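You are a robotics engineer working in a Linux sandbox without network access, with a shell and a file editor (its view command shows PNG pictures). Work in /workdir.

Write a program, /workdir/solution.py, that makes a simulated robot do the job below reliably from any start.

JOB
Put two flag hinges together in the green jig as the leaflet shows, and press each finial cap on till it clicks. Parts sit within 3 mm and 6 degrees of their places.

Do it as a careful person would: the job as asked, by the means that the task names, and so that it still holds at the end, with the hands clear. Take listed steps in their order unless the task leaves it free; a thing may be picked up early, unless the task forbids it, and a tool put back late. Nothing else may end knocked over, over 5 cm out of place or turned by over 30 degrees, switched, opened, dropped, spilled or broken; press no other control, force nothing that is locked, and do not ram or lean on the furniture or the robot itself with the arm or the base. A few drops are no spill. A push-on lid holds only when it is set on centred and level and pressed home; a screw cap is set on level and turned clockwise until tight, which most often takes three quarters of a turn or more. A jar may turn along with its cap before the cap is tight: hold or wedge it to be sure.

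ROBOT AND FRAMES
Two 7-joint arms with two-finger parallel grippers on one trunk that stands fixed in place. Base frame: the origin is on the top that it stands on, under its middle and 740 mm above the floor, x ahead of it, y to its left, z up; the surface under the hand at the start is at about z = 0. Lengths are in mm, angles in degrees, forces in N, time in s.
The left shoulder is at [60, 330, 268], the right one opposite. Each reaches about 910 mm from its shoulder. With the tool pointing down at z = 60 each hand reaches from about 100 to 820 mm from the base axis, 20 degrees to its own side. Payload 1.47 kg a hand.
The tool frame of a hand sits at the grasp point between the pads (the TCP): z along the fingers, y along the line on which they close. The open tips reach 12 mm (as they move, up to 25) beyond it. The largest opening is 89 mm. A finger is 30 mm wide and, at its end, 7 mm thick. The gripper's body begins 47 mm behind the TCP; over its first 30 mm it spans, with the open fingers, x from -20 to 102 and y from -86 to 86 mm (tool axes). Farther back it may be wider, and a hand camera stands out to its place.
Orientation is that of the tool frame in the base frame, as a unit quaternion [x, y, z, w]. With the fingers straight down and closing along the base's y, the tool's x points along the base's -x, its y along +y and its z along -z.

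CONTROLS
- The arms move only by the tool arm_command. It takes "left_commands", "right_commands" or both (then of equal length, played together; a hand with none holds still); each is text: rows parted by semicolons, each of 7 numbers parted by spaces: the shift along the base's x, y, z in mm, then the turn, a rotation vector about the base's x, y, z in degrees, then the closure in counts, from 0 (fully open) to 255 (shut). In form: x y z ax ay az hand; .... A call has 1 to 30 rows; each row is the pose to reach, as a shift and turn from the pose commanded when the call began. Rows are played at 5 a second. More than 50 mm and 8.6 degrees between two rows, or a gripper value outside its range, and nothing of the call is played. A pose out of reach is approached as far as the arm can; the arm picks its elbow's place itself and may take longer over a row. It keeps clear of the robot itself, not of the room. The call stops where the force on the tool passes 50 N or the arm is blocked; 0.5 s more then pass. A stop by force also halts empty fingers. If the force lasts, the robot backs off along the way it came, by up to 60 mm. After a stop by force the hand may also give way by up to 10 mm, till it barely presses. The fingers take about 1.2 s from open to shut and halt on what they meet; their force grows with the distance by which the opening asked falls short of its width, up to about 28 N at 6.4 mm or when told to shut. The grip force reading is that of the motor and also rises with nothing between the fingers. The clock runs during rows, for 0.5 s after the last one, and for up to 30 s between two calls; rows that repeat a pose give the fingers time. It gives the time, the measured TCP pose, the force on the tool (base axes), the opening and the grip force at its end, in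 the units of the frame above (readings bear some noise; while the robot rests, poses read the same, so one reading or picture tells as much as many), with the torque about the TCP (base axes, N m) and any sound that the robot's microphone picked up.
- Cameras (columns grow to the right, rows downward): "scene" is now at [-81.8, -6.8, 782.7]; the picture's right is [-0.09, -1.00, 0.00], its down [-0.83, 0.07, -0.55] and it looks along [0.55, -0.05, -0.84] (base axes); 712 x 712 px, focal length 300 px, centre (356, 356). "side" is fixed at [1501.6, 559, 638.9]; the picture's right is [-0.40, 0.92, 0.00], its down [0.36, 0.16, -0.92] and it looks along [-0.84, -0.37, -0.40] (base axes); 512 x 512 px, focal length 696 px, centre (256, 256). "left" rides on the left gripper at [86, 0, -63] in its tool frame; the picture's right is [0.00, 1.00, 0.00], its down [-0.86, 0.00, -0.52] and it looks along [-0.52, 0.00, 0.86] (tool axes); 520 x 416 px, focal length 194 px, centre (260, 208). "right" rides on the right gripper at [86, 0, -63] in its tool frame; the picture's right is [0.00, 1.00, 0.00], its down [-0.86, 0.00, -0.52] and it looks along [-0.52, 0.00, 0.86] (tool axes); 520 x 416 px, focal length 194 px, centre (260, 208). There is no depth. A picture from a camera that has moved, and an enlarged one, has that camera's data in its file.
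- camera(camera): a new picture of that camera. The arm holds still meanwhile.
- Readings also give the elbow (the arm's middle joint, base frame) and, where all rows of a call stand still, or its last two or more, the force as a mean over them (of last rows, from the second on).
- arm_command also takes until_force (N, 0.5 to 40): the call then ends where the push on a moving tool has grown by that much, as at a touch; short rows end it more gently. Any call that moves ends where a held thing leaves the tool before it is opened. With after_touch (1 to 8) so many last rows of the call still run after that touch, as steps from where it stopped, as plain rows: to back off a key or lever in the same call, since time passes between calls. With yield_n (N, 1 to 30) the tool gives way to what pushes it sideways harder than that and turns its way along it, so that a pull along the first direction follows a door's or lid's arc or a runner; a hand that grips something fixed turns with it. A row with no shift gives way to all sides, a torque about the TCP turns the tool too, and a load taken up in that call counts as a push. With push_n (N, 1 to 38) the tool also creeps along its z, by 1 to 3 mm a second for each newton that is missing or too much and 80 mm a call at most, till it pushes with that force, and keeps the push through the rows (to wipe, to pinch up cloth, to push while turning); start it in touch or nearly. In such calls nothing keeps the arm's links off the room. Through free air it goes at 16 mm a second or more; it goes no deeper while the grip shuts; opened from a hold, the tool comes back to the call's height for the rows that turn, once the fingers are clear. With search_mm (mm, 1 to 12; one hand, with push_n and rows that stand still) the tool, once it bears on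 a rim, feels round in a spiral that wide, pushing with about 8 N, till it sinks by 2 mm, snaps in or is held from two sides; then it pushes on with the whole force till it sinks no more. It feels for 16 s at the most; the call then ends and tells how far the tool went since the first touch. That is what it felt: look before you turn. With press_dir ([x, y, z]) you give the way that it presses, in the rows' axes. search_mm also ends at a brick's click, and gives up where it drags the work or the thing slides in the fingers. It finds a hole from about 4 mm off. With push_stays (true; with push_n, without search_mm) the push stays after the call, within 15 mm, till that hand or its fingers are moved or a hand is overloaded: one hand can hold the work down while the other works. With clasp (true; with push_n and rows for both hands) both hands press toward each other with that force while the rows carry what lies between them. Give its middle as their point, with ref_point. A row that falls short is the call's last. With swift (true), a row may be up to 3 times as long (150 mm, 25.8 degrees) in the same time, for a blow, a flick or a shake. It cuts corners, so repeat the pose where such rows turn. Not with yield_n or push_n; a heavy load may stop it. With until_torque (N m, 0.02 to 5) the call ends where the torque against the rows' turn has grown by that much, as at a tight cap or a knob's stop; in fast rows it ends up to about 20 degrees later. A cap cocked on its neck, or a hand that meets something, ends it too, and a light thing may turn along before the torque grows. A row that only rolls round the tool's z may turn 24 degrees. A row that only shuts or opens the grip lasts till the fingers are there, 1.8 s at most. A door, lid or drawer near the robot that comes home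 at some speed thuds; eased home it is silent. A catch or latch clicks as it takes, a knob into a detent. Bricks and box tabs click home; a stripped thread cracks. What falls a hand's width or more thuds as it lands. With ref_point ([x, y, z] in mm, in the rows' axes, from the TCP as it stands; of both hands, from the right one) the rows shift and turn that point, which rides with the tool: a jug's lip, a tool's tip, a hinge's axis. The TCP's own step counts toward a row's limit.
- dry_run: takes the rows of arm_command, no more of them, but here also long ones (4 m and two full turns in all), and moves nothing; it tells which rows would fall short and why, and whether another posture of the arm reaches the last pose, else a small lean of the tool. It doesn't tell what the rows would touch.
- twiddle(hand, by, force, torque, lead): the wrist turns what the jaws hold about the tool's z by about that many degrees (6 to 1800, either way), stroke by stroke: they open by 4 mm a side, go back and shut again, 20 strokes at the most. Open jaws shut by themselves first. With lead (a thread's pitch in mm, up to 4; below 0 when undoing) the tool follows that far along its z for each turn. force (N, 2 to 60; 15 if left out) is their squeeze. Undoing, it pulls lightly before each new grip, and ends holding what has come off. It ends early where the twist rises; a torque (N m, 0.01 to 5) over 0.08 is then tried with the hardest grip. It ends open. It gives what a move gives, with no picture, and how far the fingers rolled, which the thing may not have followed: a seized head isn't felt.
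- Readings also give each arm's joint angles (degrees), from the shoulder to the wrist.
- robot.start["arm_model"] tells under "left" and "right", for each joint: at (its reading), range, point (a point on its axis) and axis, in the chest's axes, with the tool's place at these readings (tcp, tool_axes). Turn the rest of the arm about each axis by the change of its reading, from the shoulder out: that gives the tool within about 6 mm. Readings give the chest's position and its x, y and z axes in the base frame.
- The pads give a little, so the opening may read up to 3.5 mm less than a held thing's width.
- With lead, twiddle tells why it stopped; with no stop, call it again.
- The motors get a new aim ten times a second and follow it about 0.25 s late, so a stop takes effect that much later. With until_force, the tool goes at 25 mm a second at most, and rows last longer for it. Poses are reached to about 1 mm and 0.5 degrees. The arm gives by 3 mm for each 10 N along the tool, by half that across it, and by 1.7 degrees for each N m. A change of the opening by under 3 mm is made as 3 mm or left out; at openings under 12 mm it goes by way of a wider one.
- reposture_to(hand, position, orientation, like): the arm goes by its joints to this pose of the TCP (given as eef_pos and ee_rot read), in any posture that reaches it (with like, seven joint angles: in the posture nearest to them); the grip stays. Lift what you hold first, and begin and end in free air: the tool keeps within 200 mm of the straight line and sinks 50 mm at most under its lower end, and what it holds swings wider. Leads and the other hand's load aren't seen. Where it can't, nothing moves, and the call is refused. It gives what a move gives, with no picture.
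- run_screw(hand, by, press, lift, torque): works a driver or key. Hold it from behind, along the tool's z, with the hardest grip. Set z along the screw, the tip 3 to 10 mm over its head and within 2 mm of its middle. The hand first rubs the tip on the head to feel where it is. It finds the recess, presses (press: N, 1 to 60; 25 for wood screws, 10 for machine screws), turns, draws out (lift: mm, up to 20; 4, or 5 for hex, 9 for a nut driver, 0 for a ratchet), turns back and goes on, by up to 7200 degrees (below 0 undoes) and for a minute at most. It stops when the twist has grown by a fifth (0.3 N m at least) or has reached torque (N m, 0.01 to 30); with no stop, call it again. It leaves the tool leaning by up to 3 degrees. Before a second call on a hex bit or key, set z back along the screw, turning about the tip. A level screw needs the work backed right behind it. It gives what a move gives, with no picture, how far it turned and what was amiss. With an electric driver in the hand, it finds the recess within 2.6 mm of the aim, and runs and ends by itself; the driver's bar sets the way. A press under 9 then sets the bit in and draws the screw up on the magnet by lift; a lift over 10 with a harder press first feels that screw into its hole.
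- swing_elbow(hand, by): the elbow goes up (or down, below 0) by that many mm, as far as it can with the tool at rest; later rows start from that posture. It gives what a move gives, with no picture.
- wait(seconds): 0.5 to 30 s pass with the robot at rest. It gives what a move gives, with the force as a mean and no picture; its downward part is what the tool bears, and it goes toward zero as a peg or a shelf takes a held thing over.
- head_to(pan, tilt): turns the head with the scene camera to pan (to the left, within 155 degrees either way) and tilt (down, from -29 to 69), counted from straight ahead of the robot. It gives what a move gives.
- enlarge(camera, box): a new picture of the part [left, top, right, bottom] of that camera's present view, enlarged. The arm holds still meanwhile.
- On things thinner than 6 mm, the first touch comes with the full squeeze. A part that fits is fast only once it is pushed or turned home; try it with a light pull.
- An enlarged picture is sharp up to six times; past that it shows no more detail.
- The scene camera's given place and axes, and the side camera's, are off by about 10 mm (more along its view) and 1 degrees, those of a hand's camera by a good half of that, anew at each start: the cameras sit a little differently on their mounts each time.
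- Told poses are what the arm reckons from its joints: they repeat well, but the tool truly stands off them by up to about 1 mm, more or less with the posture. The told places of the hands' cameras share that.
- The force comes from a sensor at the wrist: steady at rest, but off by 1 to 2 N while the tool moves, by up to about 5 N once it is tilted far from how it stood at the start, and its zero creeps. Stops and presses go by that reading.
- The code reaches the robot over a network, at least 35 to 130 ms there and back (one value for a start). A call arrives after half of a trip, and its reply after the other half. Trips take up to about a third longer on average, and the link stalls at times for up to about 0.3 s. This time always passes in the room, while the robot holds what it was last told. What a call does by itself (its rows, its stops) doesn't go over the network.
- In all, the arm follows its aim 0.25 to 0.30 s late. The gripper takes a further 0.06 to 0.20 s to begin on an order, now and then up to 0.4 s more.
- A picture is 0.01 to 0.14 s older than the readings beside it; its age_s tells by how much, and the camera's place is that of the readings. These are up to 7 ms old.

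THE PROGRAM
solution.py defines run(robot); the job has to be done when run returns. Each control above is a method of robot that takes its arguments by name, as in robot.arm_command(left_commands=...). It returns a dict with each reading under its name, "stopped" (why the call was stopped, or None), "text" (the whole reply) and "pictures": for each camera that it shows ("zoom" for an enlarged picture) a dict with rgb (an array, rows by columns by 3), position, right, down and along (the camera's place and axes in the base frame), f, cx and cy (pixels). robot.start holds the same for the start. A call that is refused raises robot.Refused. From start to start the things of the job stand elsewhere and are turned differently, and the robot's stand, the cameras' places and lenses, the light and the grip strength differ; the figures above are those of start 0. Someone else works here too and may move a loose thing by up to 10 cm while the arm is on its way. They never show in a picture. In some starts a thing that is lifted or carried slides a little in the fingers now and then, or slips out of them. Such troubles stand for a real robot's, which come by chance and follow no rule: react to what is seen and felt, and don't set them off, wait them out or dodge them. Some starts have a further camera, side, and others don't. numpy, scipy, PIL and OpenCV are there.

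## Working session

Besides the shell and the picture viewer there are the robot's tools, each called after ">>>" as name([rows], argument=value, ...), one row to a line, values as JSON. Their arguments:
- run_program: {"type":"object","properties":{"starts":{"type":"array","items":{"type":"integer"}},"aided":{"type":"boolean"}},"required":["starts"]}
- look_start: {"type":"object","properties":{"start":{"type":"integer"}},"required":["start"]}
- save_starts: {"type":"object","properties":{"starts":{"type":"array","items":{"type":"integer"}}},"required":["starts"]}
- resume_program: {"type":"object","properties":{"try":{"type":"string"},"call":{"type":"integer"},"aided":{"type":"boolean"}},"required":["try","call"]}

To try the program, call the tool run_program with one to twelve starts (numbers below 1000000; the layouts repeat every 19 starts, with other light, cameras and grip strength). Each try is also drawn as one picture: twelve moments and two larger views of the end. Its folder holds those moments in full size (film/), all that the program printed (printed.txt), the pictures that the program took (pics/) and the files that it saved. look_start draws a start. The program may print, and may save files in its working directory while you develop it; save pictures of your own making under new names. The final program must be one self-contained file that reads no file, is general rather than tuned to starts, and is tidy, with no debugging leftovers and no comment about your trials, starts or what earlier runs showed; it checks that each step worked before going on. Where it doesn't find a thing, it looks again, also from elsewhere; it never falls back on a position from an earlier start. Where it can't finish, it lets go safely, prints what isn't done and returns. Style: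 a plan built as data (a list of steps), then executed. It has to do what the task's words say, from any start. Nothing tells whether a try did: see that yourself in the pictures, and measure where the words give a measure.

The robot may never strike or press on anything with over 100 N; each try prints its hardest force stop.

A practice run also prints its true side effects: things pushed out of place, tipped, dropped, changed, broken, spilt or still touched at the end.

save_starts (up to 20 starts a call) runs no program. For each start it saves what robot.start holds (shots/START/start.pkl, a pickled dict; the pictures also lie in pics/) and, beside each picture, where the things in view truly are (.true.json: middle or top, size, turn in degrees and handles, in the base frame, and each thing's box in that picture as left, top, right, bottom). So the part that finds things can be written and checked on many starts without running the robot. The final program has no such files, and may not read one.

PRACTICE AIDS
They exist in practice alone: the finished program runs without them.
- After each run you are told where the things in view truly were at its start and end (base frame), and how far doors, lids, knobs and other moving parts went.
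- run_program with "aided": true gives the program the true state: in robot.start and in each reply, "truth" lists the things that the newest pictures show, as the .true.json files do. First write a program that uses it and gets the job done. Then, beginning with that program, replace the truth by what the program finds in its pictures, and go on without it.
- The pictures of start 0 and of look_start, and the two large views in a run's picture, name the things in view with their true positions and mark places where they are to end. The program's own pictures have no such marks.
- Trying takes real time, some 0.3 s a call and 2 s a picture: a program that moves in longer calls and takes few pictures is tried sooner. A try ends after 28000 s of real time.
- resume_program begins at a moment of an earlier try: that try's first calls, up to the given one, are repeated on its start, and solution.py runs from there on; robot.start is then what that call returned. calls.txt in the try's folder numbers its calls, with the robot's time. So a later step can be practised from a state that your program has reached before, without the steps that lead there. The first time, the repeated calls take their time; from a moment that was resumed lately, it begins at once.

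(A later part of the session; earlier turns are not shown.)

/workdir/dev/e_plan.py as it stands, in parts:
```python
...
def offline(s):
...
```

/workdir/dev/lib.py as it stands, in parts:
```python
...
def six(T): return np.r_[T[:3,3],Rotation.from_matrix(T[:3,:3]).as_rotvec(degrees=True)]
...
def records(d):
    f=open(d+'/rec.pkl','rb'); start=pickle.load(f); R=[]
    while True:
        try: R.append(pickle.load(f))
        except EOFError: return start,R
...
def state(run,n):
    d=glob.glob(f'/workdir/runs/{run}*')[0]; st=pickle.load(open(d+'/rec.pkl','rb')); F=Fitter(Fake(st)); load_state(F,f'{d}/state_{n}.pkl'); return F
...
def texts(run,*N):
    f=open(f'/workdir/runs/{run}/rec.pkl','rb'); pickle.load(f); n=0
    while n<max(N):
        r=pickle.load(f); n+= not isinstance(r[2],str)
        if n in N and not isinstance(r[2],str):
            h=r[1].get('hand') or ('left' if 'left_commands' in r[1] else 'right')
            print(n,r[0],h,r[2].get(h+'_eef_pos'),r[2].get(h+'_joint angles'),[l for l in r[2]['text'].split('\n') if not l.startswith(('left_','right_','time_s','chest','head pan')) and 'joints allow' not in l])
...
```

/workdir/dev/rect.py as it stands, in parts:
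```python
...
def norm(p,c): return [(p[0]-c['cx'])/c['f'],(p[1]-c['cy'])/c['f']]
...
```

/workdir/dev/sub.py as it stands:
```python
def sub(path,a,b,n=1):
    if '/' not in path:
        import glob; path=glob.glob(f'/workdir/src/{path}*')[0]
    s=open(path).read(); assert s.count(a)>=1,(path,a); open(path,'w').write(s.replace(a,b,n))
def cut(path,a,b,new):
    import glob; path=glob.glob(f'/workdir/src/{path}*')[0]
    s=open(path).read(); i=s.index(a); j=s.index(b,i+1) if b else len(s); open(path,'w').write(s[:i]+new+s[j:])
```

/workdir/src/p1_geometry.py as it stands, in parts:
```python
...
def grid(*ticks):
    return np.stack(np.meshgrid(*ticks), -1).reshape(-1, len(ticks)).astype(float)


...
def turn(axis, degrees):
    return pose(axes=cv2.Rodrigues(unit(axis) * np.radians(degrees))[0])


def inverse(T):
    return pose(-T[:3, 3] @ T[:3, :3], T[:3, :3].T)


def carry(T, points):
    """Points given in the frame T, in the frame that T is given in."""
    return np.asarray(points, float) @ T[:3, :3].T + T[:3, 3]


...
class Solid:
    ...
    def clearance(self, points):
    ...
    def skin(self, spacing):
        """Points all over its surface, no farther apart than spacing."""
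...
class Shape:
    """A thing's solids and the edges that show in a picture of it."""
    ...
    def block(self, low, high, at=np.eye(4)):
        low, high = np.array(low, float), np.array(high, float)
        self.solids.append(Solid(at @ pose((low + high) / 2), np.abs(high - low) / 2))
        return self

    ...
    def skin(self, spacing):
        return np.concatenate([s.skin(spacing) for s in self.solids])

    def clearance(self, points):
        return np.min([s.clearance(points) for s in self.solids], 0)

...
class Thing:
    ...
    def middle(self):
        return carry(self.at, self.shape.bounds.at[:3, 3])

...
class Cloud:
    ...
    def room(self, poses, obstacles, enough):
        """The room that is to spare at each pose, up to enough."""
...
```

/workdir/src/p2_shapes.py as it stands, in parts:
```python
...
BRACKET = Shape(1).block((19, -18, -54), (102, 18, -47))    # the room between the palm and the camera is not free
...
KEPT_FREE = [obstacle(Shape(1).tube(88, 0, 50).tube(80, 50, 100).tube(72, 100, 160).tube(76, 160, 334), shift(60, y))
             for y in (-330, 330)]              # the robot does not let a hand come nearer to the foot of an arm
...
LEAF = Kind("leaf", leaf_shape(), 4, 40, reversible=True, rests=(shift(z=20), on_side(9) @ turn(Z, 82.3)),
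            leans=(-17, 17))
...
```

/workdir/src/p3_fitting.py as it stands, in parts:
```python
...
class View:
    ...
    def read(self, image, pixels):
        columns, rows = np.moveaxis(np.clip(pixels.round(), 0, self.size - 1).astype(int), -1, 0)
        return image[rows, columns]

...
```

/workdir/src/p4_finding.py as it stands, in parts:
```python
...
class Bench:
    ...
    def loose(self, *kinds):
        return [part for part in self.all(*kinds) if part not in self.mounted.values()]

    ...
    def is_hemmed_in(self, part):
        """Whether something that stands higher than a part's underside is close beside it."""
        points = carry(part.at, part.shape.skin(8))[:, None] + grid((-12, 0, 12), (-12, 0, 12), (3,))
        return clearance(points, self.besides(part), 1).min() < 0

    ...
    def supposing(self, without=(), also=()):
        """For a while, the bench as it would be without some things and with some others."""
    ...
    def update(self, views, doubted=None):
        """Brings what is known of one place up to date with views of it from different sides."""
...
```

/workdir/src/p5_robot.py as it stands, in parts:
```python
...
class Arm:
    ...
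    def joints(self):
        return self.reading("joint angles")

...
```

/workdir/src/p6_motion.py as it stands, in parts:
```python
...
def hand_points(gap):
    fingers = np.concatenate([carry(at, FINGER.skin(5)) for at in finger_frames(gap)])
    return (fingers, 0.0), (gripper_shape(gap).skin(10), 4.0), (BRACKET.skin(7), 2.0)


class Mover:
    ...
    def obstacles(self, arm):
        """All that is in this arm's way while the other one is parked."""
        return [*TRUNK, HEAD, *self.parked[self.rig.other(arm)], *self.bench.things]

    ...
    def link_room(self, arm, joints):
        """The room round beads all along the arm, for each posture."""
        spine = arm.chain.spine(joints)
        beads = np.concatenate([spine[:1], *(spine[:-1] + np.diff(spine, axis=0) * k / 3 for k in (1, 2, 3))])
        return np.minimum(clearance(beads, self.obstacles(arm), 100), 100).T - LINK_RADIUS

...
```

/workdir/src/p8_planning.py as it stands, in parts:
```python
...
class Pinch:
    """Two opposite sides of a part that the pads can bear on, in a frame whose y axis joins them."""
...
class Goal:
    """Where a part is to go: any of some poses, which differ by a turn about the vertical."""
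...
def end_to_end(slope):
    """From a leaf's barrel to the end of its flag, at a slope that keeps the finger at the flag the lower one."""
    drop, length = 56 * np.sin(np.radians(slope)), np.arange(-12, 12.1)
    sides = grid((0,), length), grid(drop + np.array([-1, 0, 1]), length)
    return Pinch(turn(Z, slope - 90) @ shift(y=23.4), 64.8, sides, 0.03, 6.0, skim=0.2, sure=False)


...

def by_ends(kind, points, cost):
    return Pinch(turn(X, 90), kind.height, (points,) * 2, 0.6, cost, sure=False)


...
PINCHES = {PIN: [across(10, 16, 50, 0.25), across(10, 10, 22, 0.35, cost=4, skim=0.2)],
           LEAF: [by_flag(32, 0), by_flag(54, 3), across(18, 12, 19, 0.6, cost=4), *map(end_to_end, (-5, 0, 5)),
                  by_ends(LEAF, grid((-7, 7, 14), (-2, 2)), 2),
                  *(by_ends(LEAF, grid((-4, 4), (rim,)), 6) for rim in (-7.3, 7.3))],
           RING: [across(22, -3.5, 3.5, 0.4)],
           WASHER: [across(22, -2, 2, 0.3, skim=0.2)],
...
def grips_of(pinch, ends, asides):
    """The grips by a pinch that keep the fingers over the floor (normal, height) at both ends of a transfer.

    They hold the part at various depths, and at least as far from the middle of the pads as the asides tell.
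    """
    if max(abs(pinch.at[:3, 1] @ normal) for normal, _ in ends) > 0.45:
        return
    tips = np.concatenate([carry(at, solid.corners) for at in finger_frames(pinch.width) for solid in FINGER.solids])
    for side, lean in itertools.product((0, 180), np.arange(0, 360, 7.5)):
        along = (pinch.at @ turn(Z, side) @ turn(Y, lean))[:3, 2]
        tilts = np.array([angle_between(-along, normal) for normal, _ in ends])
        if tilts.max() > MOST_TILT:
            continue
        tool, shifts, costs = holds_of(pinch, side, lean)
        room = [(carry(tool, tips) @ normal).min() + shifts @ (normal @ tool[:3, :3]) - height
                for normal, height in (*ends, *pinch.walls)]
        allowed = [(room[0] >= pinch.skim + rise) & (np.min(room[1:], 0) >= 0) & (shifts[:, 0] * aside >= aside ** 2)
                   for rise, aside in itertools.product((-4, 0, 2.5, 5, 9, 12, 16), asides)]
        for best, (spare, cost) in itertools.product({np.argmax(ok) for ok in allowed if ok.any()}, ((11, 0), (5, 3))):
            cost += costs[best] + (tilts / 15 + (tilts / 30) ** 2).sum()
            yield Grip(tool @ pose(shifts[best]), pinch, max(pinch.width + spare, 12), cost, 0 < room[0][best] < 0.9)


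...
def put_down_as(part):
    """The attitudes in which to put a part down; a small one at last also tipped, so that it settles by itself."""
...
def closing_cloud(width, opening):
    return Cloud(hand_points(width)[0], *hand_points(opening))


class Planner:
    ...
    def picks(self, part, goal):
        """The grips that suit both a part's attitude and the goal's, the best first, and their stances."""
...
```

```bash
cd /workdir && cat src/p6_motion.py; grep -nE "^(9[56]|11[01]|12[56]|14[23]|159|160|17[34]|18[67]) " runs/030_start75/cmds.txt | cut -c1-260
```

```text
# ---------------------------------------------------------------- moving clear of things

SPARE = 22.0            # the room that a hand keeps on its way through the air
HIGH = 500.0            # a TCP height from which a hand overlooks all that stands on the table


@lru_cache(maxsize=64)
def hand_cloud(gap):
    return Cloud(*hand_points(gap))


def hand_points(gap):
    fingers = np.concatenate([carry(at, FINGER.skin(5)) for at in finger_frames(gap)])
    return (fingers, 0.0), (gripper_shape(gap).skin(10), 4.0), (BRACKET.skin(7), 2.0)


class Mover:
    """Finds postures and ways that keep an arm clear of the things on the bench, and goes them."""

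    def __init__(self, rig, bench):
        self.rig, self.bench = rig, bench
        self.working = list(rig.arms)                           # the arms that are not parked
        self.parked = {arm: arm.body() for arm in rig.arms}     # each arm where it rests
        self.balked = None                                      # the arm whose last way was cut short
        self.random = np.random.default_rng(0)
        swept = Shape(1).tube(118, -55, 60).tube(70, -110, 0)   # by a shoulder as it turns
        self.shoulders = {arm: obstacle(swept, pose(arm.chain.shoulder)) for arm in rig.arms}

    def obstacles(self, arm):
        """All that is in this arm's way while the other one is parked."""
        return [*TRUNK, HEAD, *self.parked[self.rig.other(arm)], *self.bench.things]

    def hand_room(self, arm, cloud, poses, enough):
        return cloud.room(np.asarray(poses), [self.shoulders[arm], *self.obstacles(arm)], enough)

    def link_room(self, arm, joints):
        """The room round beads all along the arm, for each posture."""
        spine = arm.chain.spine(joints)
        beads = np.concatenate([spine[:1], *(spine[:-1] + np.diff(spine, axis=0) * k / 3 for k in (1, 2, 3))])
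        return np.minimum(clearance(beads, self.obstacles(arm), 100), 100).T - LINK_RADIUS

    def stop_room(self, arm, joints):
        """The least room round an arm that swings to each posture.

        The robot turns the shoulder as it likes where the upper arm is upright, or the wrist is over the shoulder.
        """
        room = self.link_room(arm, joints).min(1)
        slack = np.interp(np.abs(joints[:, 1:2]), (3, 5, 9), (35, 15, 0)) * [1, 0, -1, 0, 0, 0, 0]
        loose = slack[:, 0] > 0
        for way in (-1, 1) if loose.any() else ():
            room[loose] = np.minimum(room[loose], self.link_room(arm, (joints + way * slack)[loose]).min(1) + 10)
        return np.minimum(room, np.linalg.norm(arm.chain.to_wrist(joints), axis=1) - 110)

    def postures(self, arm, poses, costs):
        """Those poses that the arm can take, the cheapest first: pose, joints and cost."""
        within = np.linalg.norm(poses[:, :3] @ [0, 0, -247, 1] - arm.chain.shoulder, axis=1) < 720
        poses, costs = poses[within], costs[within]
        if not len(poses):
            return
        for swings in ((0,), (-45, 45), (-85, 85)):
            every = np.concatenate([poses] * len(swings))
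            joints, reached = arm.chain.solve(every, np.concatenate([arm.chain.seeds(poses, s) for s in swings]))
            if not reached.any():
                continue
            every, joints = every[reached], joints[reached]
            room, inward = self.stop_room(arm, joints), arm.chain.facing(joints)
            margin = np.minimum(joints - arm.chain.low, arm.chain.high - joints).min(1)
            total = (np.tile(costs, len(swings))[reached] + np.abs(joints - arm.joints).max(1) / 120
                     + np.abs(joints[:, 2]) / 30 + np.maximum(15 - margin, 0) / 8 + np.maximum(35 - room, 0) / 10
                     + np.maximum(inward - 85, 0) / 3)
            for i in np.argsort(total):
                if room[i] > 14 and inward[i] < 120:
                    yield every[i], joints[i], total[i]

    def follow(self, arm, poses, joints):
        """The postures for poses near one that the arm takes with these joints; None if one is out of reach."""
        found, reached = arm.chain.solve(np.asarray(poses), np.tile(joints, (len(poses), 1)))
        good = reached.all() and np.abs(found - joints).max() < 60 and self.stop_room(arm, found).min() > 10
        return found if good else None

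    def is_clear(self, arm, cloud, stops):
        """Whether the way by the joints through these postures is clear."""
        if len(stops) > 2 and self.stop_room(arm, np.array(stops[1:-1])).min() < 10:
            return False
        joints = np.concatenate([np.linspace(a, b, int((np.abs(b - a) / [2, 2, 2, 2, 4, 4, 6]).max()) + 2)
                                 for a, b in zip(stops, stops[1:])])
        room = self.link_room(arm, joints)
        if (room < np.minimum(np.minimum(room[0], room[-1]) - 2, SPARE)).any():
            return False
        poses = arm.chain.forward(joints)[0]
        gone = np.cumsum(np.linalg.norm(np.diff(poses[:, :3, 3], axis=0, prepend=poses[:1, :3, 3]), axis=1))
        room = self.hand_room(arm, cloud, poses, SPARE + 10)
        first, last = (min(0.7 * end, end - 1) for end in room[[0, -1]])
        return (room >= np.minimum(np.minimum(first + 0.1 * gone, last + 0.1 * (gone[-1] - gone)), SPARE)).all()

    def raised(self, arm, joints, height, stiff=2):
        """A posture like this one with the hand at least so high, drawn in where it has to be."""
        at = arm.chain.forward(joints[None])[0][0]
        if at[2, 3] > height - 20:
            return []
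        inward = unit((arm.chain.shoulder - at[:3, 3]) * [1, 1, 0])
        poses = np.array([pose((height - at[2, 3]) * Z + drawn * inward) @ at for drawn in (0, 50, -50, 120, -120)])
        found, reached = arm.chain.solve(poses, np.tile(joints, (len(poses), 1)), stiff)
        return list(found[reached][:1])

    @staticmethod
    def upright(facing, roll):
        """The posture that faces so many degrees inward with the hand high, drawn in and pointing down."""
        return np.array([np.clip(facing, -160, 90), -34, 0, 111, 0, 103, roll])

    def ways(self, arm, start, goal):
        """Ways from one posture to another, the lowest first."""
        for height in (0, 150, 200, 250, 320, 390, 460):
            up, down = self.raised(arm, start, height), self.raised(arm, goal, height)
            if up or down or not height:
                yield [start, *up, *down, goal]
        for first, last in itertools.product((0, 250, 400), repeat=2):
            up, down = self.raised(arm, start, first), self.raised(arm, goal, last)
            over = [self.upright(arm.chain.facing(joints[None])[0], joints[6]) for joints in (start, goal)]
            yield [start, *up, *over, *down, goal]

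    def detour(self, arm, cloud, start, goal):
        """Grows clear ways out of two postures at random, low ones first, till two join; None if they do not."""
        random, trees = self.random, ([[start]], [[goal]])
        top = arm.chain.forward(np.array([start, goal]))[0][:, 2, 3].max()
        for side, ceiling in zip(itertools.cycle((0, 1)), np.linspace(250, 800, 1500)):
            mine, others = trees[side], trees[1 - side]
            way, other = mine[random.integers(len(mine))], others[random.integers(len(others))]
            step = random.uniform(0, 0.6) * (other[-1] - way[-1]) + random.normal(0, [14, 14, 5, 14, 20, 20, 30])
            joints = np.clip(way[-1] + random.uniform(0.3, 1) * step, arm.chain.low, arm.chain.high)
            at = arm.chain.forward(joints[None])[0]
            if (at[0, 2, 3] < max(ceiling, top) and self.stop_room(arm, joints[None])[0] > SPARE
                    and self.hand_room(arm, cloud, at, SPARE + 11)[0] > SPARE + 10
                    and self.is_clear(arm, cloud, [way[-1], joints])):
                count = next(i for i, stop in enumerate(way, 1) if self.is_clear(arm, cloud, [stop, joints]))
                mine.append([*way[:count], joints])
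                other = min(others, key=lambda other: np.abs(other[-1] - joints).max())
                if self.is_clear(arm, cloud, [joints, other[-1]]):
                    return (mine[-1] + other[::-1])[::1 - 2 * side]
        return None

    def hop(self, arm, joints, target=None):
        """Swings to a posture; where the robot refuses that, by shorter swings, or at last gently along a line."""
        target = arm.chain.forward(joints[None])[0][0] if target is None else target
        size = np.abs(joints - arm.joints)
        stopped = REFUSED if size[0] > 80 else arm.swing(joints, target)
        if stopped == REFUSED and size.max() > 16:
            self.hop(arm, (arm.joints + joints) / 2)
            if np.abs(joints - arm.joints).max() < 0.8 * size.max():
                return self.hop(arm, joints, target)
        elif stopped == REFUSED:
            stopped = arm.line(target, until_force=8) or distance(arm.at, target) > 10 and "it fell short"
            log("LINE instead", stopped)
        if stopped:
            raise Trouble(f"the {arm.side} arm stopped on its way: {stopped}")

    def go(self, arm, target, joints):
        """Takes the hand through the air to a pose, in about this posture."""
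        groups = list(hand_points(round(arm.gap)))
        if arm.load:
            groups.append((carry(arm.load.at, arm.load.shape.skin(8)), 0.0))
        cloud = Cloud(*groups)
        usual = () if self.balked is arm else self.ways(arm, arm.joints, joints)
        stops = next((way for way in usual if self.is_clear(arm, cloud, way)), None)
        stops = stops or self.detour(arm, cloud, arm.joints, joints)
        self.balked = arm if stops else None
        if not stops:
            raise Trouble(f"the {arm.side} arm has no clear way")
        for stop in stops[1:-1]:
            self.hop(arm, stop)
        self.hop(arm, joints, target)
        self.balked = None

    def take_posture(self, arm, joints):
        self.go(arm, arm.chain.forward(joints[None])[0][0], joints)

    def roll(self, arm, angle):
        """Turns the last joint alone."""
        if abs(angle - arm.joints[6]) > 10:
            self.take_posture(arm, np.append(arm.joints[:6], angle))

    def rise(self, arm):
        """Lifts a hand over all that may stand on the table, with no turn of the shoulder."""
        for joints in self.raised(arm, arm.joints, HIGH, stiff=0):
            self.take_posture(arm, joints)
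        self.parked[arm] = arm.body()

    def park(self, arm):
        """Rests an arm high up, turned as far to its own side as there is room."""
        if arm not in self.working:
            return
        needed = min(self.link_room(arm, arm.joints[None]).min(), SPARE)
        for facing in (-100, -75, -50, -30, -10, 10):
            joints = self.upright(facing, np.clip(arm.joints[6], -90, 90))
            with suppress(Trouble):
                if self.link_room(arm, joints[None]).min() >= needed:
                    self.take_posture(arm, joints)
                    break
        self.working.remove(arm)
        self.parked[arm] = arm.body()

    def travel(self, arm, target, joints):
        """Parks the other arm and takes this one to a pose."""
        self.park(self.rig.other(arm))
        self.working = [arm]
        self.go(arm, target, joints)

    def lookouts(self, arm, point, away, shun):
        """Poses from which the hand's camera sees a point from so far, with what each costs."""
        sights = [(turn(Z, azimuth) @ turn(Y, lean))[:3, 2] for lean, count in ((0, 1), (18, 6), (34, 8), (50, 10))
                  for azimuth in np.arange(count) * 360 / count]
        poses, costs = [], []
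        for sight in sights:
            eye = point + away * sight
            ring = point + 30 * sight + 25 * np.array([X, -X, Y, -Y, 0 * X])
            hidden = np.any([thing.hides(ring, eye) for thing in self.obstacles(arm)], 0).mean()
            stale = sum(angle_between(sight, old - point) < 20 for old in shun)
            for spin in range(0, 360, 45):
                poses.append(frame(eye, -sight, turn(Z, spin)[:3, 0]) @ turn(Y, 8) @ pose(-arm.camera[:3, 3]))
                costs.append(angle_between(sight, Z) / 10 + 12 * hidden + 6 * stale)
        poses, costs = np.array(poses), np.array(costs)
        clear = self.hand_room(arm, hand_cloud(round(arm.gap)), poses, SPARE + 1) > SPARE
        return poses[clear], costs[clear] + 3 * (arm not in self.working)

    def face(self, point, away, shun=(), arms=()):
        """Brings a hand's camera to bear on a point, if it can from elsewhere than the eyes to shun."""
        options = [(cost, arm, target, joints) for arm in arms or self.rig.arms for target, joints, cost in
                   itertools.islice(self.postures(arm, *self.lookouts(arm, point, away, shun)), 2)]
        for _, arm, target, joints in sorted(options, key=lambda option: option[0]):
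            with suppress(Trouble):
                self.travel(arm, target, joints)
                return arm
        raise Trouble("no camera can be brought to bear on the place")
95:95 244.8 arm_ r 7  -13.28 2.11 -32.28 -0.02 -0.01 -0.18 38 {'until_force': 5.0} -> [179.7, 325.6, 45.3] F [1.1, 1.1, 2.6] gap 76.0 0.0   
96:96 246.1 arm_ r 4  -1.89 0.28 -4.62 0.00 0.00 0.00 38 {'until_force': 5.0} -> [179.2, 325.2, 45.2] F [-0.4, -0.3, 2.1] gap 76.0 0.0  STOP stopped in row 3 (right hand): the force on the tool changed by as much as was asked; the commanded pose now lies on th
110:110 300.3 arm_ r 7  -13.57 1.64 -31.89 -0.06 0.07 -0.01 38 {'until_force': 5.0} -> [179.5, 325.8, 45.2] F [-0.2, 0.4, 0.8] gap 76.0 0.2   
111:111 301.7 arm_ r 4  -1.90 0.27 -4.62 0.00 0.00 0.00 38 {'until_force': 5.0} -> [179.4, 325.6, 45.1] F [-0.8, 0.4, 0.6] gap 76.0 0.0  STOP stopped in row 4 (right hand): the force on the tool changed by as much as was asked; the commanded pose now lies on t
125:125 353.7 arm_ r 7  -13.23 1.65 -32.35 -0.06 0.11 -0.24 38 {'until_force': 5.0} -> [179.3, 325.8, 45.5] F [0.4, 1.2, 2.3] gap 76.0 0.1   
126:126 354.9 arm_ r 4  -1.90 0.28 -4.62 0.00 0.00 0.00 38 {'until_force': 5.0} -> [179.1, 325.5, 45.4] F [-0.4, 1.4, 1.5] gap 76.0 0.1  STOP stopped in row 3 (right hand): the force on the tool changed by as much as was asked; the commanded pose now lies on t
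142:142 415.5 arm_ r 8  0.98 21.40 -27.90 -0.19 -0.14 -0.13 215 {'until_force': 5.0} -> [183.5, 316.2, 72.4] F [-0.9, 0.1, 0.5] gap 14.0 0.0   
143:143 416.8 arm_ r 22  0.75 20.05 -25.40 -0.13 0.05 -0.15 215 {'until_force': 5.0} -> [183.3, 316.1, 72.4] F [-0.8, -0.2, 0.5] gap 14.0 0.0   
159:159 473.8 arm_ r 30  1.50 27.04 -34.88 -0.00 -0.20 -0.13 215 {'until_force': 5.0} -> [183.3, 317.4, 83.5] F [-1.0, 0.1, 0.2] gap 14.0 0.0   
160:160 474.7 arm_ r 3  1.55 29.75 -38.57 0.03 -0.10 -0.01 215 {'until_force': 5.0} -> [183.3, 317.4, 83.4] F [-0.4, 0.0, 0.3] gap 14.0 0.0   
173:173 522.2 arm_ r 30  0.83 26.65 -34.64 0.02 -0.22 -0.14 215 {'until_force': 5.0} -> [183.8, 317.1, 83.5] F [-0.5, -0.1, 0.2] gap 14.0 0.1   
174:174 523.0 arm_ r 4  1.04 30.11 -38.56 0.03 -0.24 -0.16 215 {'until_force': 5.0} -> [183.6, 317.0, 83.3] F [-0.5, 0.1, -0.2] gap 14.0 0.1   
186:186 572.8 arm_ r 7  1.05 21.53 -27.27 0.06 -0.07 -0.03 215 {'until_force': 5.0} -> [183.9, 317.5, 71.1] F [-0.8, -0.3, -0.1] gap 14.0 0.0   
187:187 574.1 arm_ r 21  0.47 18.49 -23.71 0.06 -0.11 -0.15 215 {'until_force': 5.0} -> [183.9, 317.5, 70.9] F [-0.7, -0.3, 0.1] gap 14.0 0.1   
```

```bash
cd /workdir && cat > /tmp/a.py <<'E'
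exec(open('/workdir/dev/lib.py').read())
run='030_start75'
F=state(run,104); st,R=records('runs/'+run); R=[r for r in R if not isinstance(r[2],str)]
texts(run,95,96,142,159)
arm=F.rig.arms[1]
for n in (96,143,160):
    F.rig.readings.update(R[n-1][2])
    at=arm.at; print(n,six(at),arm.joints, F.rig.arms[0].joints)
    for name,(P,r) in zip(('fingers','body','bracket'),hand_points(round(arm.gap))):
        W=carry(at,P)
        for o in [F.mover.shoulders[F.rig.arms[0]],*F.mover.obstacles(arm),KEPT_FREE[1]]:
            c=o.clearance(W); i=c.argmin()
            if c[i]<25: print('  ',name,o.kind.name,o.middle.round(),'%.1f'%c[i],P[i].round(),W[i].round())
    print('  link',F.mover.link_room(arm,arm.joints[None]).round())
E
python3 /tmp/a.py; ls runs/030_start75/pics | sed -n 60,140p | grep png | tr '\n' ' '; grep -n enlarge runs/030_start75/calls.txt | sed -n 28,36p | cut -c1-100
```

```text
95 arm_command right [179.7, 325.6, 45.3] [49.4, 61.7, 39.9, 67.4, -13.8, 62.5, 87.6] []
96 arm_command right [179.2, 325.2, 45.2] [49.5, 61.6, 39.8, 67.4, -13.7, 62.6, 87.7] ["stopped in row 3 (right hand): the force on the tool changed by as much as was asked; the commanded pose now lies on the row's line, as far along as the tool got"]
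142 arm_command right [183.5, 316.2, 72.4] [78.6, 35.3, 7.3, 108.3, 62.1, -2.4, 113.6] ["right hand out of reach, approached as far as the arm can: row 3 (row 3: the arm would meet the robot's body; short by 5.0 mm and 0.0 degrees)"]
159 arm_command right [183.3, 317.4, 83.5] [49.3, 38.6, 24.7, 107.8, -66.9, 1.7, -136.0] ["right hand out of reach, approached as far as the arm can: row 3 (row 3: the arm would meet the robot's body; short by 4.0 mm and 0.0 degrees)"]
96 [ 179.2   325.2    45.2  -174.53   12.85   34.62] [ 49.5  61.6  39.8  67.4 -13.7  62.6  87.7] [-94.9 -34.   -2.9 111.1  -1.6 103.  -87.7]
   fingers jig [225. 251.  41.] 8.2 [ 12. -45.  17.] [191. 369.  25.]
   fingers leaf [183. 325.  20.] 5.2 [ 10. -38.  15.] [188. 362.  27.]
   fingers robot [ 60. 330. 167.] 14.1 [-15.  38.  15.] [154. 290.  37.]
   body jig [225. 251.  41.] 6.0 [ 19.  45. -47.] [208. 275.  82.]
   bracket jig [225. 251.  41.] 19.6 [ 47.  18. -54.] [240. 298.  77.]
  link [[33. 52. 52. 52. 52. 52. 52. 52. 52. 52. 22. 35. 52. 41. 52. 52. 52. 52. 52. 52. 52. 52. 46. 21. 52. 52. 35. 52. 52. 52. 52. 52. 52. 52. 52. 28. 16. 52. 48. 32.]]
143 [ 183.3   316.1    72.4  -102.2   108.17   34.75] [ 78.6  35.3   7.3 108.4  62.1  -2.4 113.6] [-94.7 -34.1  -3.  111.1  -1.7 102.9 -87.6]
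   fingers jig [225. 251.  41.] 23.1 [  8. -21. -15.] [203. 299.  79.]
   fingers leaf [183. 325.  20.] 6.8 [15.  7. 24.] [176. 319.  45.]
   fingers robot [ 60. 330. 167.] 15.4 [ 8. 21. 19.] [163. 322.  53.]
   body robot [ 60. 330. 243.] -1.9 [ -39.   33. -150.] [147. 257. 215.]
   body robot [ 35. 330.  95.] 19.4 [-17.  59. -39.] [124. 309. 114.]
   body robot [ 62. 385. 457.] 16.5 [-30.  52. -94.] [129. 286. 165.]
   body jig [225. 251.  41.] 6.4 [ 17. -35. -33.] [217. 281.  88.]
   body robot [ 60. 330. 167.] -4.6 [-17.  59. -39.] [124. 309. 114.]
   bracket jig [225. 251.  41.] 16.2 [ 47. -18. -47.] [198. 250.  81.]
  link [[33. 52. 52. 52. 52. 52. 52. 52. 52. 52. 37. 52. 52. 50. 52. 52. 52. 52. 52. 52. 52. 52. 51. 38. 52. 52. 49. 52. 52. 52. 52. 52. 52. 52. 52. 37. 44. 52. 49. 49.]]
160 [ 183.3   317.4    83.4  -102.02  108.3    34.9 ] [  49.3   38.6   24.7  107.8  -66.9    1.7 -136. ] [-94.6 -34.1  -3.1 111.1  -1.7 102.9 -87.6]
   fingers jig [225. 251.  41.] 24.4 [ 16. -14. -15.] [196. 295.  86.]
   fingers leaf [183. 325.  20.] 16.4 [15.  7. 24.] [176. 320.  56.]
   fingers robot [ 60. 330. 167.] 20.4 [ 8. 21. 19.] [163. 324.  64.]
   body robot [ 60. 330. 243.] -13.0 [ -39.   52. -150.] [128. 260. 226.]
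   body robot [ 35. 330.  95.] 19.1 [-17.  59. -39.] [124. 311. 125.]
   body robot [ 62. 385. 457.] 12.5 [-30.  52. -77.] [130. 297. 163.]
   body jig [225. 251.  41.] 13.2 [ 17. -35. -25.] [217. 287.  93.]
   body robot [ 60. 330. 167.] -4.9 [-17.  59. -39.] [124. 311. 125.]
   bracket jig [225. 251.  41.] 17.0 [ 60. -18. -47.] [197. 240.  84.]
  link [[33. 52. 52. 52. 52. 52. 52. 52. 52. 52. 52. 52. 52. 43. 52. 52. 52. 52. 52. 52. 52. 52. 52. 52. 52. 52. 43. 52. 52. 52. 52. 52. 52. 52. 52. 52. 52. 52. 42. 42.]]
081_zoom.png 084_zoom.png 086_zoom.png 089_zoom.png 091_zoom.png 093_zoom.png 096_zoom.png 098_zoom.png 100_zoom.png 103_zoom.png 105_zoom.png 107_zoom.png 109_zoom.png 118_zoom.png 120_zoom.png 128_zoom.png 131_zoom.png 135_zoom.png 137_zoom.png 145_zoom.png 148_zoom.png 152_zoom.png 154_zoom.png 162_zoom.png 165_zoom.png 171_zoom.png 173_zoom.png 179_zoom.png 184_zoom.png 189_zoom.png 191_zoom.png 197_zoom.png 199_zoom.png 204_zoom.png 206_zoom.png 212_zoom.png 214_zoom.png 219_zoom.png 221_zoom.png 227_zoom.png 229_zoom.png 77:77 179.8 s enlarge
79:79 185.3 s enlarge
81:81 187.4 s enlarge
83:83 191.2 s enlarge
85:85 193.4 s enlarge
92:92 239.3 s enlarge
94:94 242.6 s enlarge
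101:101 256.3 s enlarge
104:104 261.2 s enlarge
```

```bash
cd /workdir && cat > /tmp/a.py <<'E'
exec(open('/workdir/dev/lib.py').read())
run='030_start75'
F=state(run,104); st,R=records('runs/'+run); R=[r for r in R if not isinstance(r[2],str)]
arm=F.rig.arms[1]
for n in (96,111,126):
    F.rig.readings.update(R[n-1][2]); at=arm.at; J=F.bench.jig
    P=np.array([(x,y,82) for x in(-28,28) for y in(-11,11)])
    print(carry(inverse(at)@J.at,P).round(1).tolist(), R[n-1][2]['right_moment'], R[n-2][2]['right_moment'],R[n-2][2]['right_contact_force'],R[n-4][2]['right_moment'],R[n-4][2]['right_contact_force'])
print(six(J.at))
E
python3 /tmp/a.py
```

```text
[[51.4, 93.0, -61.0], [31.3, 96.1, -52.7], [44.0, 37.5, -58.0], [23.9, 40.7, -49.7]] [-0.11, -0.11, 0.0] [-0.19, -0.06, 0.11] [1.1, 1.1, 2.6] [-0.06, -0.03, 0.04] [-0.2, 0.5, 0.5]
[[51.2, 93.6, -60.7], [31.1, 96.7, -52.4], [43.9, 38.2, -57.8], [23.8, 41.3, -49.5]] [-0.04, -0.13, 0.01] [-0.04, -0.08, 0.02] [-0.2, 0.4, 0.8] [-0.05, -0.06, 0.02] [-0.3, 0.5, 0.5]
[[51.9, 92.9, -61.1], [31.8, 96.1, -52.8], [44.4, 37.5, -57.9], [24.2, 40.7, -49.6]] [-0.15, -0.11, 0.07] [-0.17, -0.11, 0.08] [0.4, 1.2, 2.3] [-0.03, -0.12, 0.02] [-1.0, 0.3, 0.1]
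[224.73 250.93   0.     0.     0.    89.77]
```

View /workdir/runs/030_start75/pics/120_zoom.png

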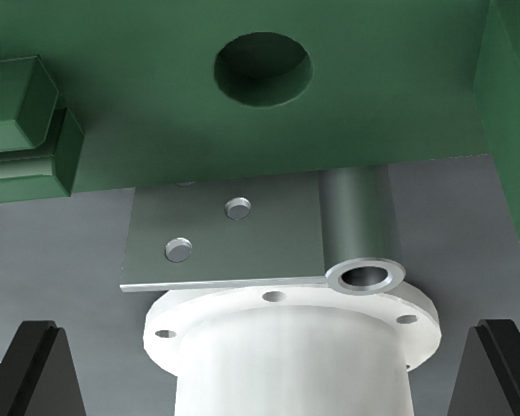

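```bash
cd /workdir && grep -n "BRACKET" src/*; cat dev/e_plan.py; sed -n '/^class Cloud/,/^class [A-Z]/p' src/p1_geometry.py | head -50; sed -n '/def skin/,/^    def /p' src/p1_geometry.py | head -50; grep -n -A6 "def is_hemmed_in" src/p4*
```

```text
src/p2_shapes.py:136:BRACKET = Shape(1).block((19, -18, -54), (102, 18, -47))    # the room between the palm and the camera is not free
src/p6_motion.py:16:    return (fingers, 0.0), (gripper_shape(gap).skin(10), 4.0), (BRACKET.skin(7), 2.0)
exec(open('/workdir/dev/lib.py').read())
def offline(s):
    for d in sorted(glob.glob('/workdir/runs/*_start*'))[::-1]:
        if int(d.split('start')[-1])%19!=s: continue
        for f in sorted(glob.glob(d+'/state_*.pkl'),key=lambda x:int(x.split('_')[-1][:-4])):
            if pickle.load(open(f,'rb'))['extra'] in(2,3) or '/012_' in f:
                F=Fitter(Fake(pickle.load(open(d+'/rec.pkl','rb')))); load_state(F,f)
                for a in F.rig.arms:
                    q=F.mover.upright(-100.,0); at=a.chain.forward(q[None])[0][0]
                    F.rig.readings.update({a.side+'_joint angles':q,a.side+'_eef_pos':at[:3,3],a.side+'_ee_rot':Rotation.from_matrix(at[:3,:3]).as_quat()}); F.mover.parked[a]=a.body()
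                return F
def pretend(F):
    def carry_out(t,seat=None):
        print(f'{t.arm.side[0]}:{t.part.kind.name[-4:]}{"" if t.goal.depth else "*%g"%t.grip.pinch.width}/{t.cost:.0f}',end=' ',flush=True); t.part.at=t.end; t.part.at=squared_up(t.part,1)
        if t.goal.depth: F.bench.mounted[seat]=t.part
    F.carry_out=carry_out
if __name__=='__main__':
  for s in map(int,sys.argv[1:]):
    F=offline(s); pretend(F); print(s,end=': '); t0=time.time()
    try:
        F.make_room()
        for seat in SEATS: F.mount(seat)
    except Trouble as e: print('FAIL',e,end=' ')
    print('%.0fs'%(time.time()-t0))
class Cloud:
    """Points on a moving body, in groups that each need so much room."""

    def __init__(self, *groups):
        self.points = np.concatenate([points for points, _ in groups])
        self.needs = np.concatenate([np.full(len(points), need) for points, need in groups])
        cells, cell_of = np.unique(np.round(self.points / 16), axis=0, return_inverse=True)
        self.cells, self.cell_of = 16 * cells, cell_of.ravel()

    def room(self, poses, obstacles, enough):
        """The room that is to spare at each pose, up to enough."""
        axes, places = poses[:, :3, :3], poses[:, :3, 3]
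        enough_for_all = enough + self.needs.max()
        coarse = clearance(self.cells @ axes.transpose(0, 2, 1) + places[:, None], obstacles, enough_for_all + 14)
        i, j = np.nonzero(coarse[:, self.cell_of] - 14 - self.needs < enough)
        points = np.einsum("nij,nj->ni", axes[i], self.points[j]) + places[i]
        room = np.full(len(poses), float(enough))
        np.minimum.at(room, i, clearance(points, obstacles, enough_for_all) - self.needs[j])
        return room
    def skin(self, spacing):
        """Points all over its surface, no farther apart than spacing."""
        ticks = [np.linspace(-1, 1, max(int(np.ceil(2 * h / spacing)), 2 * self.round) + 1) for h in self.half]
        grid = np.stack(np.meshgrid(*ticks), -1).reshape(-1, 3)
        grid = grid[np.abs(grid).max(1) > 0.999]
        if self.round:
            grid[:, :2] = unit(grid[:, :2]) * np.abs(grid[:, :2]).max(1, keepdims=True)
        return carry(self.at, grid * self.half)

    def hides(self, points, eye, grow):
    def skin(self, spacing):
        return np.concatenate([s.skin(spacing) for s in self.solids])

    def clearance(self, points):
212:    def is_hemmed_in(self, part):
213-        """Whether something that stands higher than a part's underside is close beside it."""
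214-        points = carry(part.at, part.shape.skin(8))[:, None] + grid((-12, 0, 12), (-12, 0, 12), (3,))
215-        return clearance(points, self.besides(part), 1).min() < 0
216-
217-    def on_jig(self):
218-        """The loose parts that lie on the jig."""
```

```bash
cd /workdir && cp -r src /tmp/src_030 && cat > /tmp/e.py <<'E'
exec(open('/workdir/dev/sub.py').read())
sub('p2','''BRACKET = Shape(1).block((19, -18, -54), (102, 18, -47))    # the room between the palm and the camera is not free
''','''BRACKET = np.array([(x, side * np.interp(x, (19, 102), (45, 18)), z)    # the room between the palm and the camera
                    for x, side, z in grid(np.linspace(19, 102, 11), np.linspace(-1, 1, 9), np.arange(-47, -90, -10))
                    if z == -47 or abs(side) == 1])
''')
sub('p6','(BRACKET.skin(7), 2.0)','(BRACKET, 2.0)')
sub('p8','''def by_ends(kind''','''def by_barrel(angle):
    """Across the top of a leaf's barrel, turned by some degrees so that a finger comes into the angle of the flag."""
    at = turn(Z, angle)
    return Pinch(at, 18, (grid((0,), np.arange(10, 20)),) * 2, 0.6, 8.0, ((-at[:3, 0], -6),), sure=False)


def by_ends(kind''')
sub('p8','''                  by_ends(LEAF, grid((-7, 7, 14), (-2, 2)), 2),
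''','''                  by_barrel(-35), by_barrel(35), by_ends(LEAF, grid((-7, 7, 14), (-2, 2)), 2),
''')
E
python3 /tmp/e.py; grep -n -A4 "^def grid" src/p1*; grep -n -B2 -A22 "^def squared_up" src/p*.py | head -50; (python3 dev/e_plan.py 18 > /tmp/p18.txt 2>&1; cat /tmp/p18.txt)
```

```text
13:def grid(*ticks):
14-    return np.stack(np.meshgrid(*ticks), -1).reshape(-1, len(ticks)).astype(float)
15-
16-
17-def pose(place=(0, 0, 0), axes=None):
src/p4_finding.py-164-
src/p4_finding.py-165-
src/p4_finding.py:166:def squared_up(part, slack):
src/p4_finding.py-167-    """A part's pose, set exactly into an attitude of rest if it is within some degrees of one."""
src/p4_finding.py-168-    at = part.at @ turn(X, 180) if part.kind.reversible and part.at[2, 2] < 0 else part.at
src/p4_finding.py-169-    if part.kind.round:
src/p4_finding.py-170-        at = frame(at[:3, 3], at[:3, 2], -Z + 1e-3 * X)
src/p4_finding.py-171-    up = up_at_rest(part.placed(at))
src/p4_finding.py-172-    if angle_between(up, Z) < slack:
src/p4_finding.py-173-        return pose(part.middle) @ turn(np.cross(up, Z), angle_between(up, Z)) @ pose(-part.middle) @ at
src/p4_finding.py-174-    return at
src/p4_finding.py-175-
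src/p4_finding.py-176-
src/p4_finding.py-177-def is_leaning(part):
src/p4_finding.py-178-    return angle_between(up_at_rest(part.placed(squared_up(part, 0))), Z) > 3
src/p4_finding.py-179-
src/p4_finding.py-180-
src/p4_finding.py-181-class Bench:
src/p4_finding.py-182-    """What is known of the things on the table."""
src/p4_finding.py-183-
src/p4_finding.py-184-    def __init__(self):
src/p4_finding.py-185-        self.things = []
src/p4_finding.py-186-        self.mounted = {}       # seat -> the part that sits there
src/p4_finding.py-187-        self.suspects = []      # what looked somewhat like a part
src/p4_finding.py-188-
18: l:pin/9 r:pin/6 l:leaf/21 l:leaf/11 l:ring/12 r:ring/9 l:leaf/18 Traceback (most recent call last):
  File "/workdir/dev/e_plan.py", line 22, in <module>
    for seat in SEATS: F.mount(seat)
                       ~~~~~~~^^^^^^
  File "/workdir/src/pz_job.py", line 188, in mount
    self.carry_out(self.next_transfer(seat), seat)
                   ~~~~~~~~~~~~~~~~~~^^^^^^
  File "/workdir/src/pz_job.py", line 91, in next_transfer
    self.lookout.examine(part)
    ~~~~~~~~~~~~~~~~~~~~^^^^^^
  File "/workdir/src/p7_looking.py", line 153, in examine
    self.bench.update(self.views_of(part.middle, 290, 125), part)
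                      ~~~~~~~~~~~~~^^^^^^^^^^^^^^^^^^^^^^^
  File "/workdir/src/p7_looking.py", line 64, in views_of
    arms = [self.mover.face(point, away, [view.eye for view in views], arms)]
            ~~~~~~~~~~~~~~~^^^^^^^^^^^^^^^^^^^^^^^^^^^^^^^^^^^^^^^^^^^^^^^^^
  File "/workdir/src/p6_motion.py", line 233, in face
    self.travel(arm, target, joints)
    ~~~~~~~~~~~^^^^^^^^^^^^^^^^^^^^^
  File "/workdir/src/p6_motion.py", line 208, in travel
    self.go(arm, target, joints)
    ~~~~~~~^^^^^^^^^^^^^^^^^^^^^
  File "/workdir/src/p6_motion.py", line 173, in go
    self.hop(arm, joints, target)
    ~~~~~~~~^^^^^^^^^^^^^^^^^^^^^
  File "/workdir/src/p6_motion.py", line 150, in hop
    self.hop(arm, (arm.joints + joints) / 2)
    ~~~~~~~~^^^^^^^^^^^^^^^^^^^^^^^^^^^^^^^^
  File "/workdir/src/p6_motion.py", line 148, in hop
    stopped = REFUSED if size[0] > 80 else arm.swing(joints, target)
                                           ~~~~~~~~~^^^^^^^^^^^^^^^^
  File "/workdir/src/p5_robot.py", line 173, in swing
    stopped = self.rig.call("reposture_to", hand=self.side, position=target[:3, 3].tolist(), like=joints.tolist(),
                            orientation=Rotation.from_matrix(target[:3, :3]).as_quat().tolist())
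  File "/workdir/src/p5_robot.py", line 210, in call
    self.readings.update(getattr(self.robot, control)(**arguments))
                         ~~~~~~~^^^^^^^^^^^^^^^^^^^^^
AttributeError: 'Fake' object has no attribute 'reposture_to'
```

```bash
cd /workdir && cat > /tmp/a.py <<'E'
__name__='x'
exec(open('/workdir/dev/e_plan.py').read())
F=offline(18); M=F.mover
part=min(F.bench.loose(LEAF),key=lambda p:np.linalg.norm(p.middle-[183,325,20])); print(six(part.at))
rest=put_down_as(part)[0]; goal=Goal(rest[None],0.2)
grips,pick=F.planner.picks(part,goal); print(len(grips), F.bench.is_hemmed_in(part))
for arm in F.rig.arms:
  rows=[]
  for g in grips:
    at=part.at@g.at; cloud=closing_cloud(g.pinch.width,g.opening)
    with F.bench.supposing(without=[part]):
        obs=[M.shoulders[arm],*M.obstacles(arm)]; r=[cloud.room(at[None],[o],10)[0] for o in obs]; i=int(np.argmin(r))
    k=cloud.room(at[None],KEPT_FREE,10)[0]
    rows.append((min(r[i],k+3),PINCHES[LEAF].index(g.pinch),g.opening,round(r[i],1),obs[i].kind.name,i,round(k,1),at[:3,2].round(2).tolist(),at[:3,0].round(2).tolist(),at[:3,3].round().tolist(),g))
  rows.sort(key=lambda r:-r[0]); seen={}
  for r in rows:
    seen[r[1]]=seen.get(r[1],0)+1
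    if seen[r[1]]<=2: print(arm.side,*r[1:-1],bool(pick(r[-1],arm)))
E
python3 /tmp/a.py
```

```text
[181.65 302.33  20.     0.     0.    86.71]
4192 True
left 1 12 3.9 jig 10 5.4 [-0.05, -0.86, -0.5] [-0.03, -0.5, 0.87] [185.0, 359.0, 46.0] False
left 1 14 3.9 jig 10 4.8 [-0.05, -0.86, -0.5] [-0.03, -0.5, 0.87] [185.0, 359.0, 46.0] False
left 4 75.8 1.6 jig 10 6.2 [-0.26, 0.01, -0.97] [0.96, -0.06, -0.26] [175.0, 326.0, 37.0] False
left 4 69.8 1.6 jig 10 6.2 [-0.26, 0.01, -0.97] [0.96, -0.06, -0.26] [175.0, 326.0, 37.0] False
left 5 75.8 1.6 jig 10 7.6 [-0.26, -0.01, -0.97] [0.97, 0.03, -0.26] [177.0, 326.0, 37.0] False
left 5 69.8 1.4 jig 10 8.1 [-0.26, -0.01, -0.97] [0.97, 0.03, -0.26] [177.0, 326.0, 39.0] False
left 7 29 0.4 jig 10 4.8 [-0.07, 0.11, -0.99] [0.52, -0.84, -0.13] [189.0, 291.0, 51.0] False
left 3 75.8 0.2 jig 10 4.5 [-0.26, 0.04, -0.97] [0.96, -0.14, -0.26] [174.0, 327.0, 39.0] False
left 3 69.8 0.2 jig 10 4.5 [-0.26, 0.04, -0.97] [0.96, -0.14, -0.26] [174.0, 327.0, 39.0] False
left 7 29 -0.5 jig 10 5.7 [-0.07, 0.11, -0.99] [0.52, -0.84, -0.13] [189.0, 290.0, 50.0] False
left 0 12 -0.6 jig 10 -3.6 [-0.05, -0.86, -0.5] [-0.03, -0.5, 0.87] [184.0, 345.0, 42.0] False
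left 0 14 -0.8 jig 10 -4.2 [-0.05, -0.86, -0.5] [-0.03, -0.5, 0.87] [184.0, 345.0, 42.0] False
left 2 23 -7.2 jig 10 -10.0 [0.03, 0.5, -0.87] [-0.05, -0.86, -0.5] [182.0, 300.0, 56.0] False
left 2 23 -7.2 jig 10 -10.0 [0.03, 0.5, -0.87] [0.05, 0.86, 0.5] [182.0, 300.0, 56.0] False
left 6 23 -10.5 robot 0 -17.1 [-0.08, -0.1, -0.99] [-0.61, -0.78, 0.13] [175.0, 293.0, 47.0] False
left 6 23 -10.5 robot 0 -17.1 [-0.08, -0.1, -0.99] [0.61, 0.78, -0.13] [175.0, 293.0, 47.0] False
right 1 12 3.9 jig 10 5.4 [-0.05, -0.86, -0.5] [-0.03, -0.5, 0.87] [185.0, 359.0, 46.0] False
right 1 14 3.9 jig 10 4.8 [-0.05, -0.86, -0.5] [-0.03, -0.5, 0.87] [185.0, 359.0, 46.0] False
right 4 75.8 1.6 jig 10 6.2 [-0.26, 0.01, -0.97] [0.96, -0.06, -0.26] [175.0, 326.0, 37.0] False
right 4 69.8 1.6 jig 10 6.2 [-0.26, 0.01, -0.97] [0.96, -0.06, -0.26] [175.0, 326.0, 37.0] False
right 5 75.8 1.6 jig 10 7.6 [-0.26, -0.01, -0.97] [0.97, 0.03, -0.26] [177.0, 326.0, 37.0] False
right 5 69.8 1.4 jig 10 8.1 [-0.26, -0.01, -0.97] [0.97, 0.03, -0.26] [177.0, 326.0, 39.0] False
right 7 29 0.4 jig 10 4.8 [-0.07, 0.11, -0.99] [0.52, -0.84, -0.13] [189.0, 291.0, 51.0] False
right 3 75.8 0.2 jig 10 4.5 [-0.26, 0.04, -0.97] [0.96, -0.14, -0.26] [174.0, 327.0, 39.0] False
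right 3 69.8 0.2 jig 10 4.5 [-0.26, 0.04, -0.97] [0.96, -0.14, -0.26] [174.0, 327.0, 39.0] False
right 7 29 -0.5 jig 10 5.7 [-0.07, 0.11, -0.99] [0.52, -0.84, -0.13] [189.0, 290.0, 50.0] False
right 0 12 -0.6 jig 10 -3.6 [-0.05, -0.86, -0.5] [-0.03, -0.5, 0.87] [184.0, 345.0, 42.0] False
right 0 14 -0.8 jig 10 -4.2 [-0.05, -0.86, -0.5] [-0.03, -0.5, 0.87] [184.0, 345.0, 42.0] False
right 2 23 -7.2 jig 10 -10.0 [0.03, 0.5, -0.87] [-0.05, -0.86, -0.5] [182.0, 300.0, 56.0] False
right 2 23 -7.2 jig 10 -10.0 [0.03, 0.5, -0.87] [0.05, 0.86, 0.5] [182.0, 300.0, 56.0] False
right 6 23 -7.7 jig 10 -17.1 [-0.08, -0.1, -0.99] [-0.61, -0.78, 0.13] [175.0, 293.0, 47.0] False
right 6 23 -7.7 jig 10 -17.1 [-0.08, -0.1, -0.99] [0.61, 0.78, -0.13] [175.0, 293.0, 47.0] False
```

```bash
cd /workdir && cat > /tmp/e.py <<'E'
exec(open('/workdir/dev/sub.py').read())
sub('p8','np.arange(-12, 12.1)\n','np.arange(-18, 18.1, 1.5)\n')
sub('p8','(-4, 0, 2.5, 5, 9, 12, 16)','(-4, 0, 2.5, 5, 9, 12, 16, 27)')
E
python3 /tmp/e.py; cat >> /tmp/a.py <<'E'
  print('picks:')
  for r in [r for r in rows if r[3]>-.6][:150]:
    p=pick(r[-1],arm)
    if p: print(arm.side,*r[1:-1],'cost %.1f %.1f'%(r[-1].cost,p.cost))
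E
sed -i 's/if seen\[r\[1\]\]<=2/if seen[r[1]]<=0/' /tmp/a.py; python3 /tmp/a.py
```

```text
[181.65 302.33  20.     0.     0.    86.71]
4472 True
picks:
picks:
```

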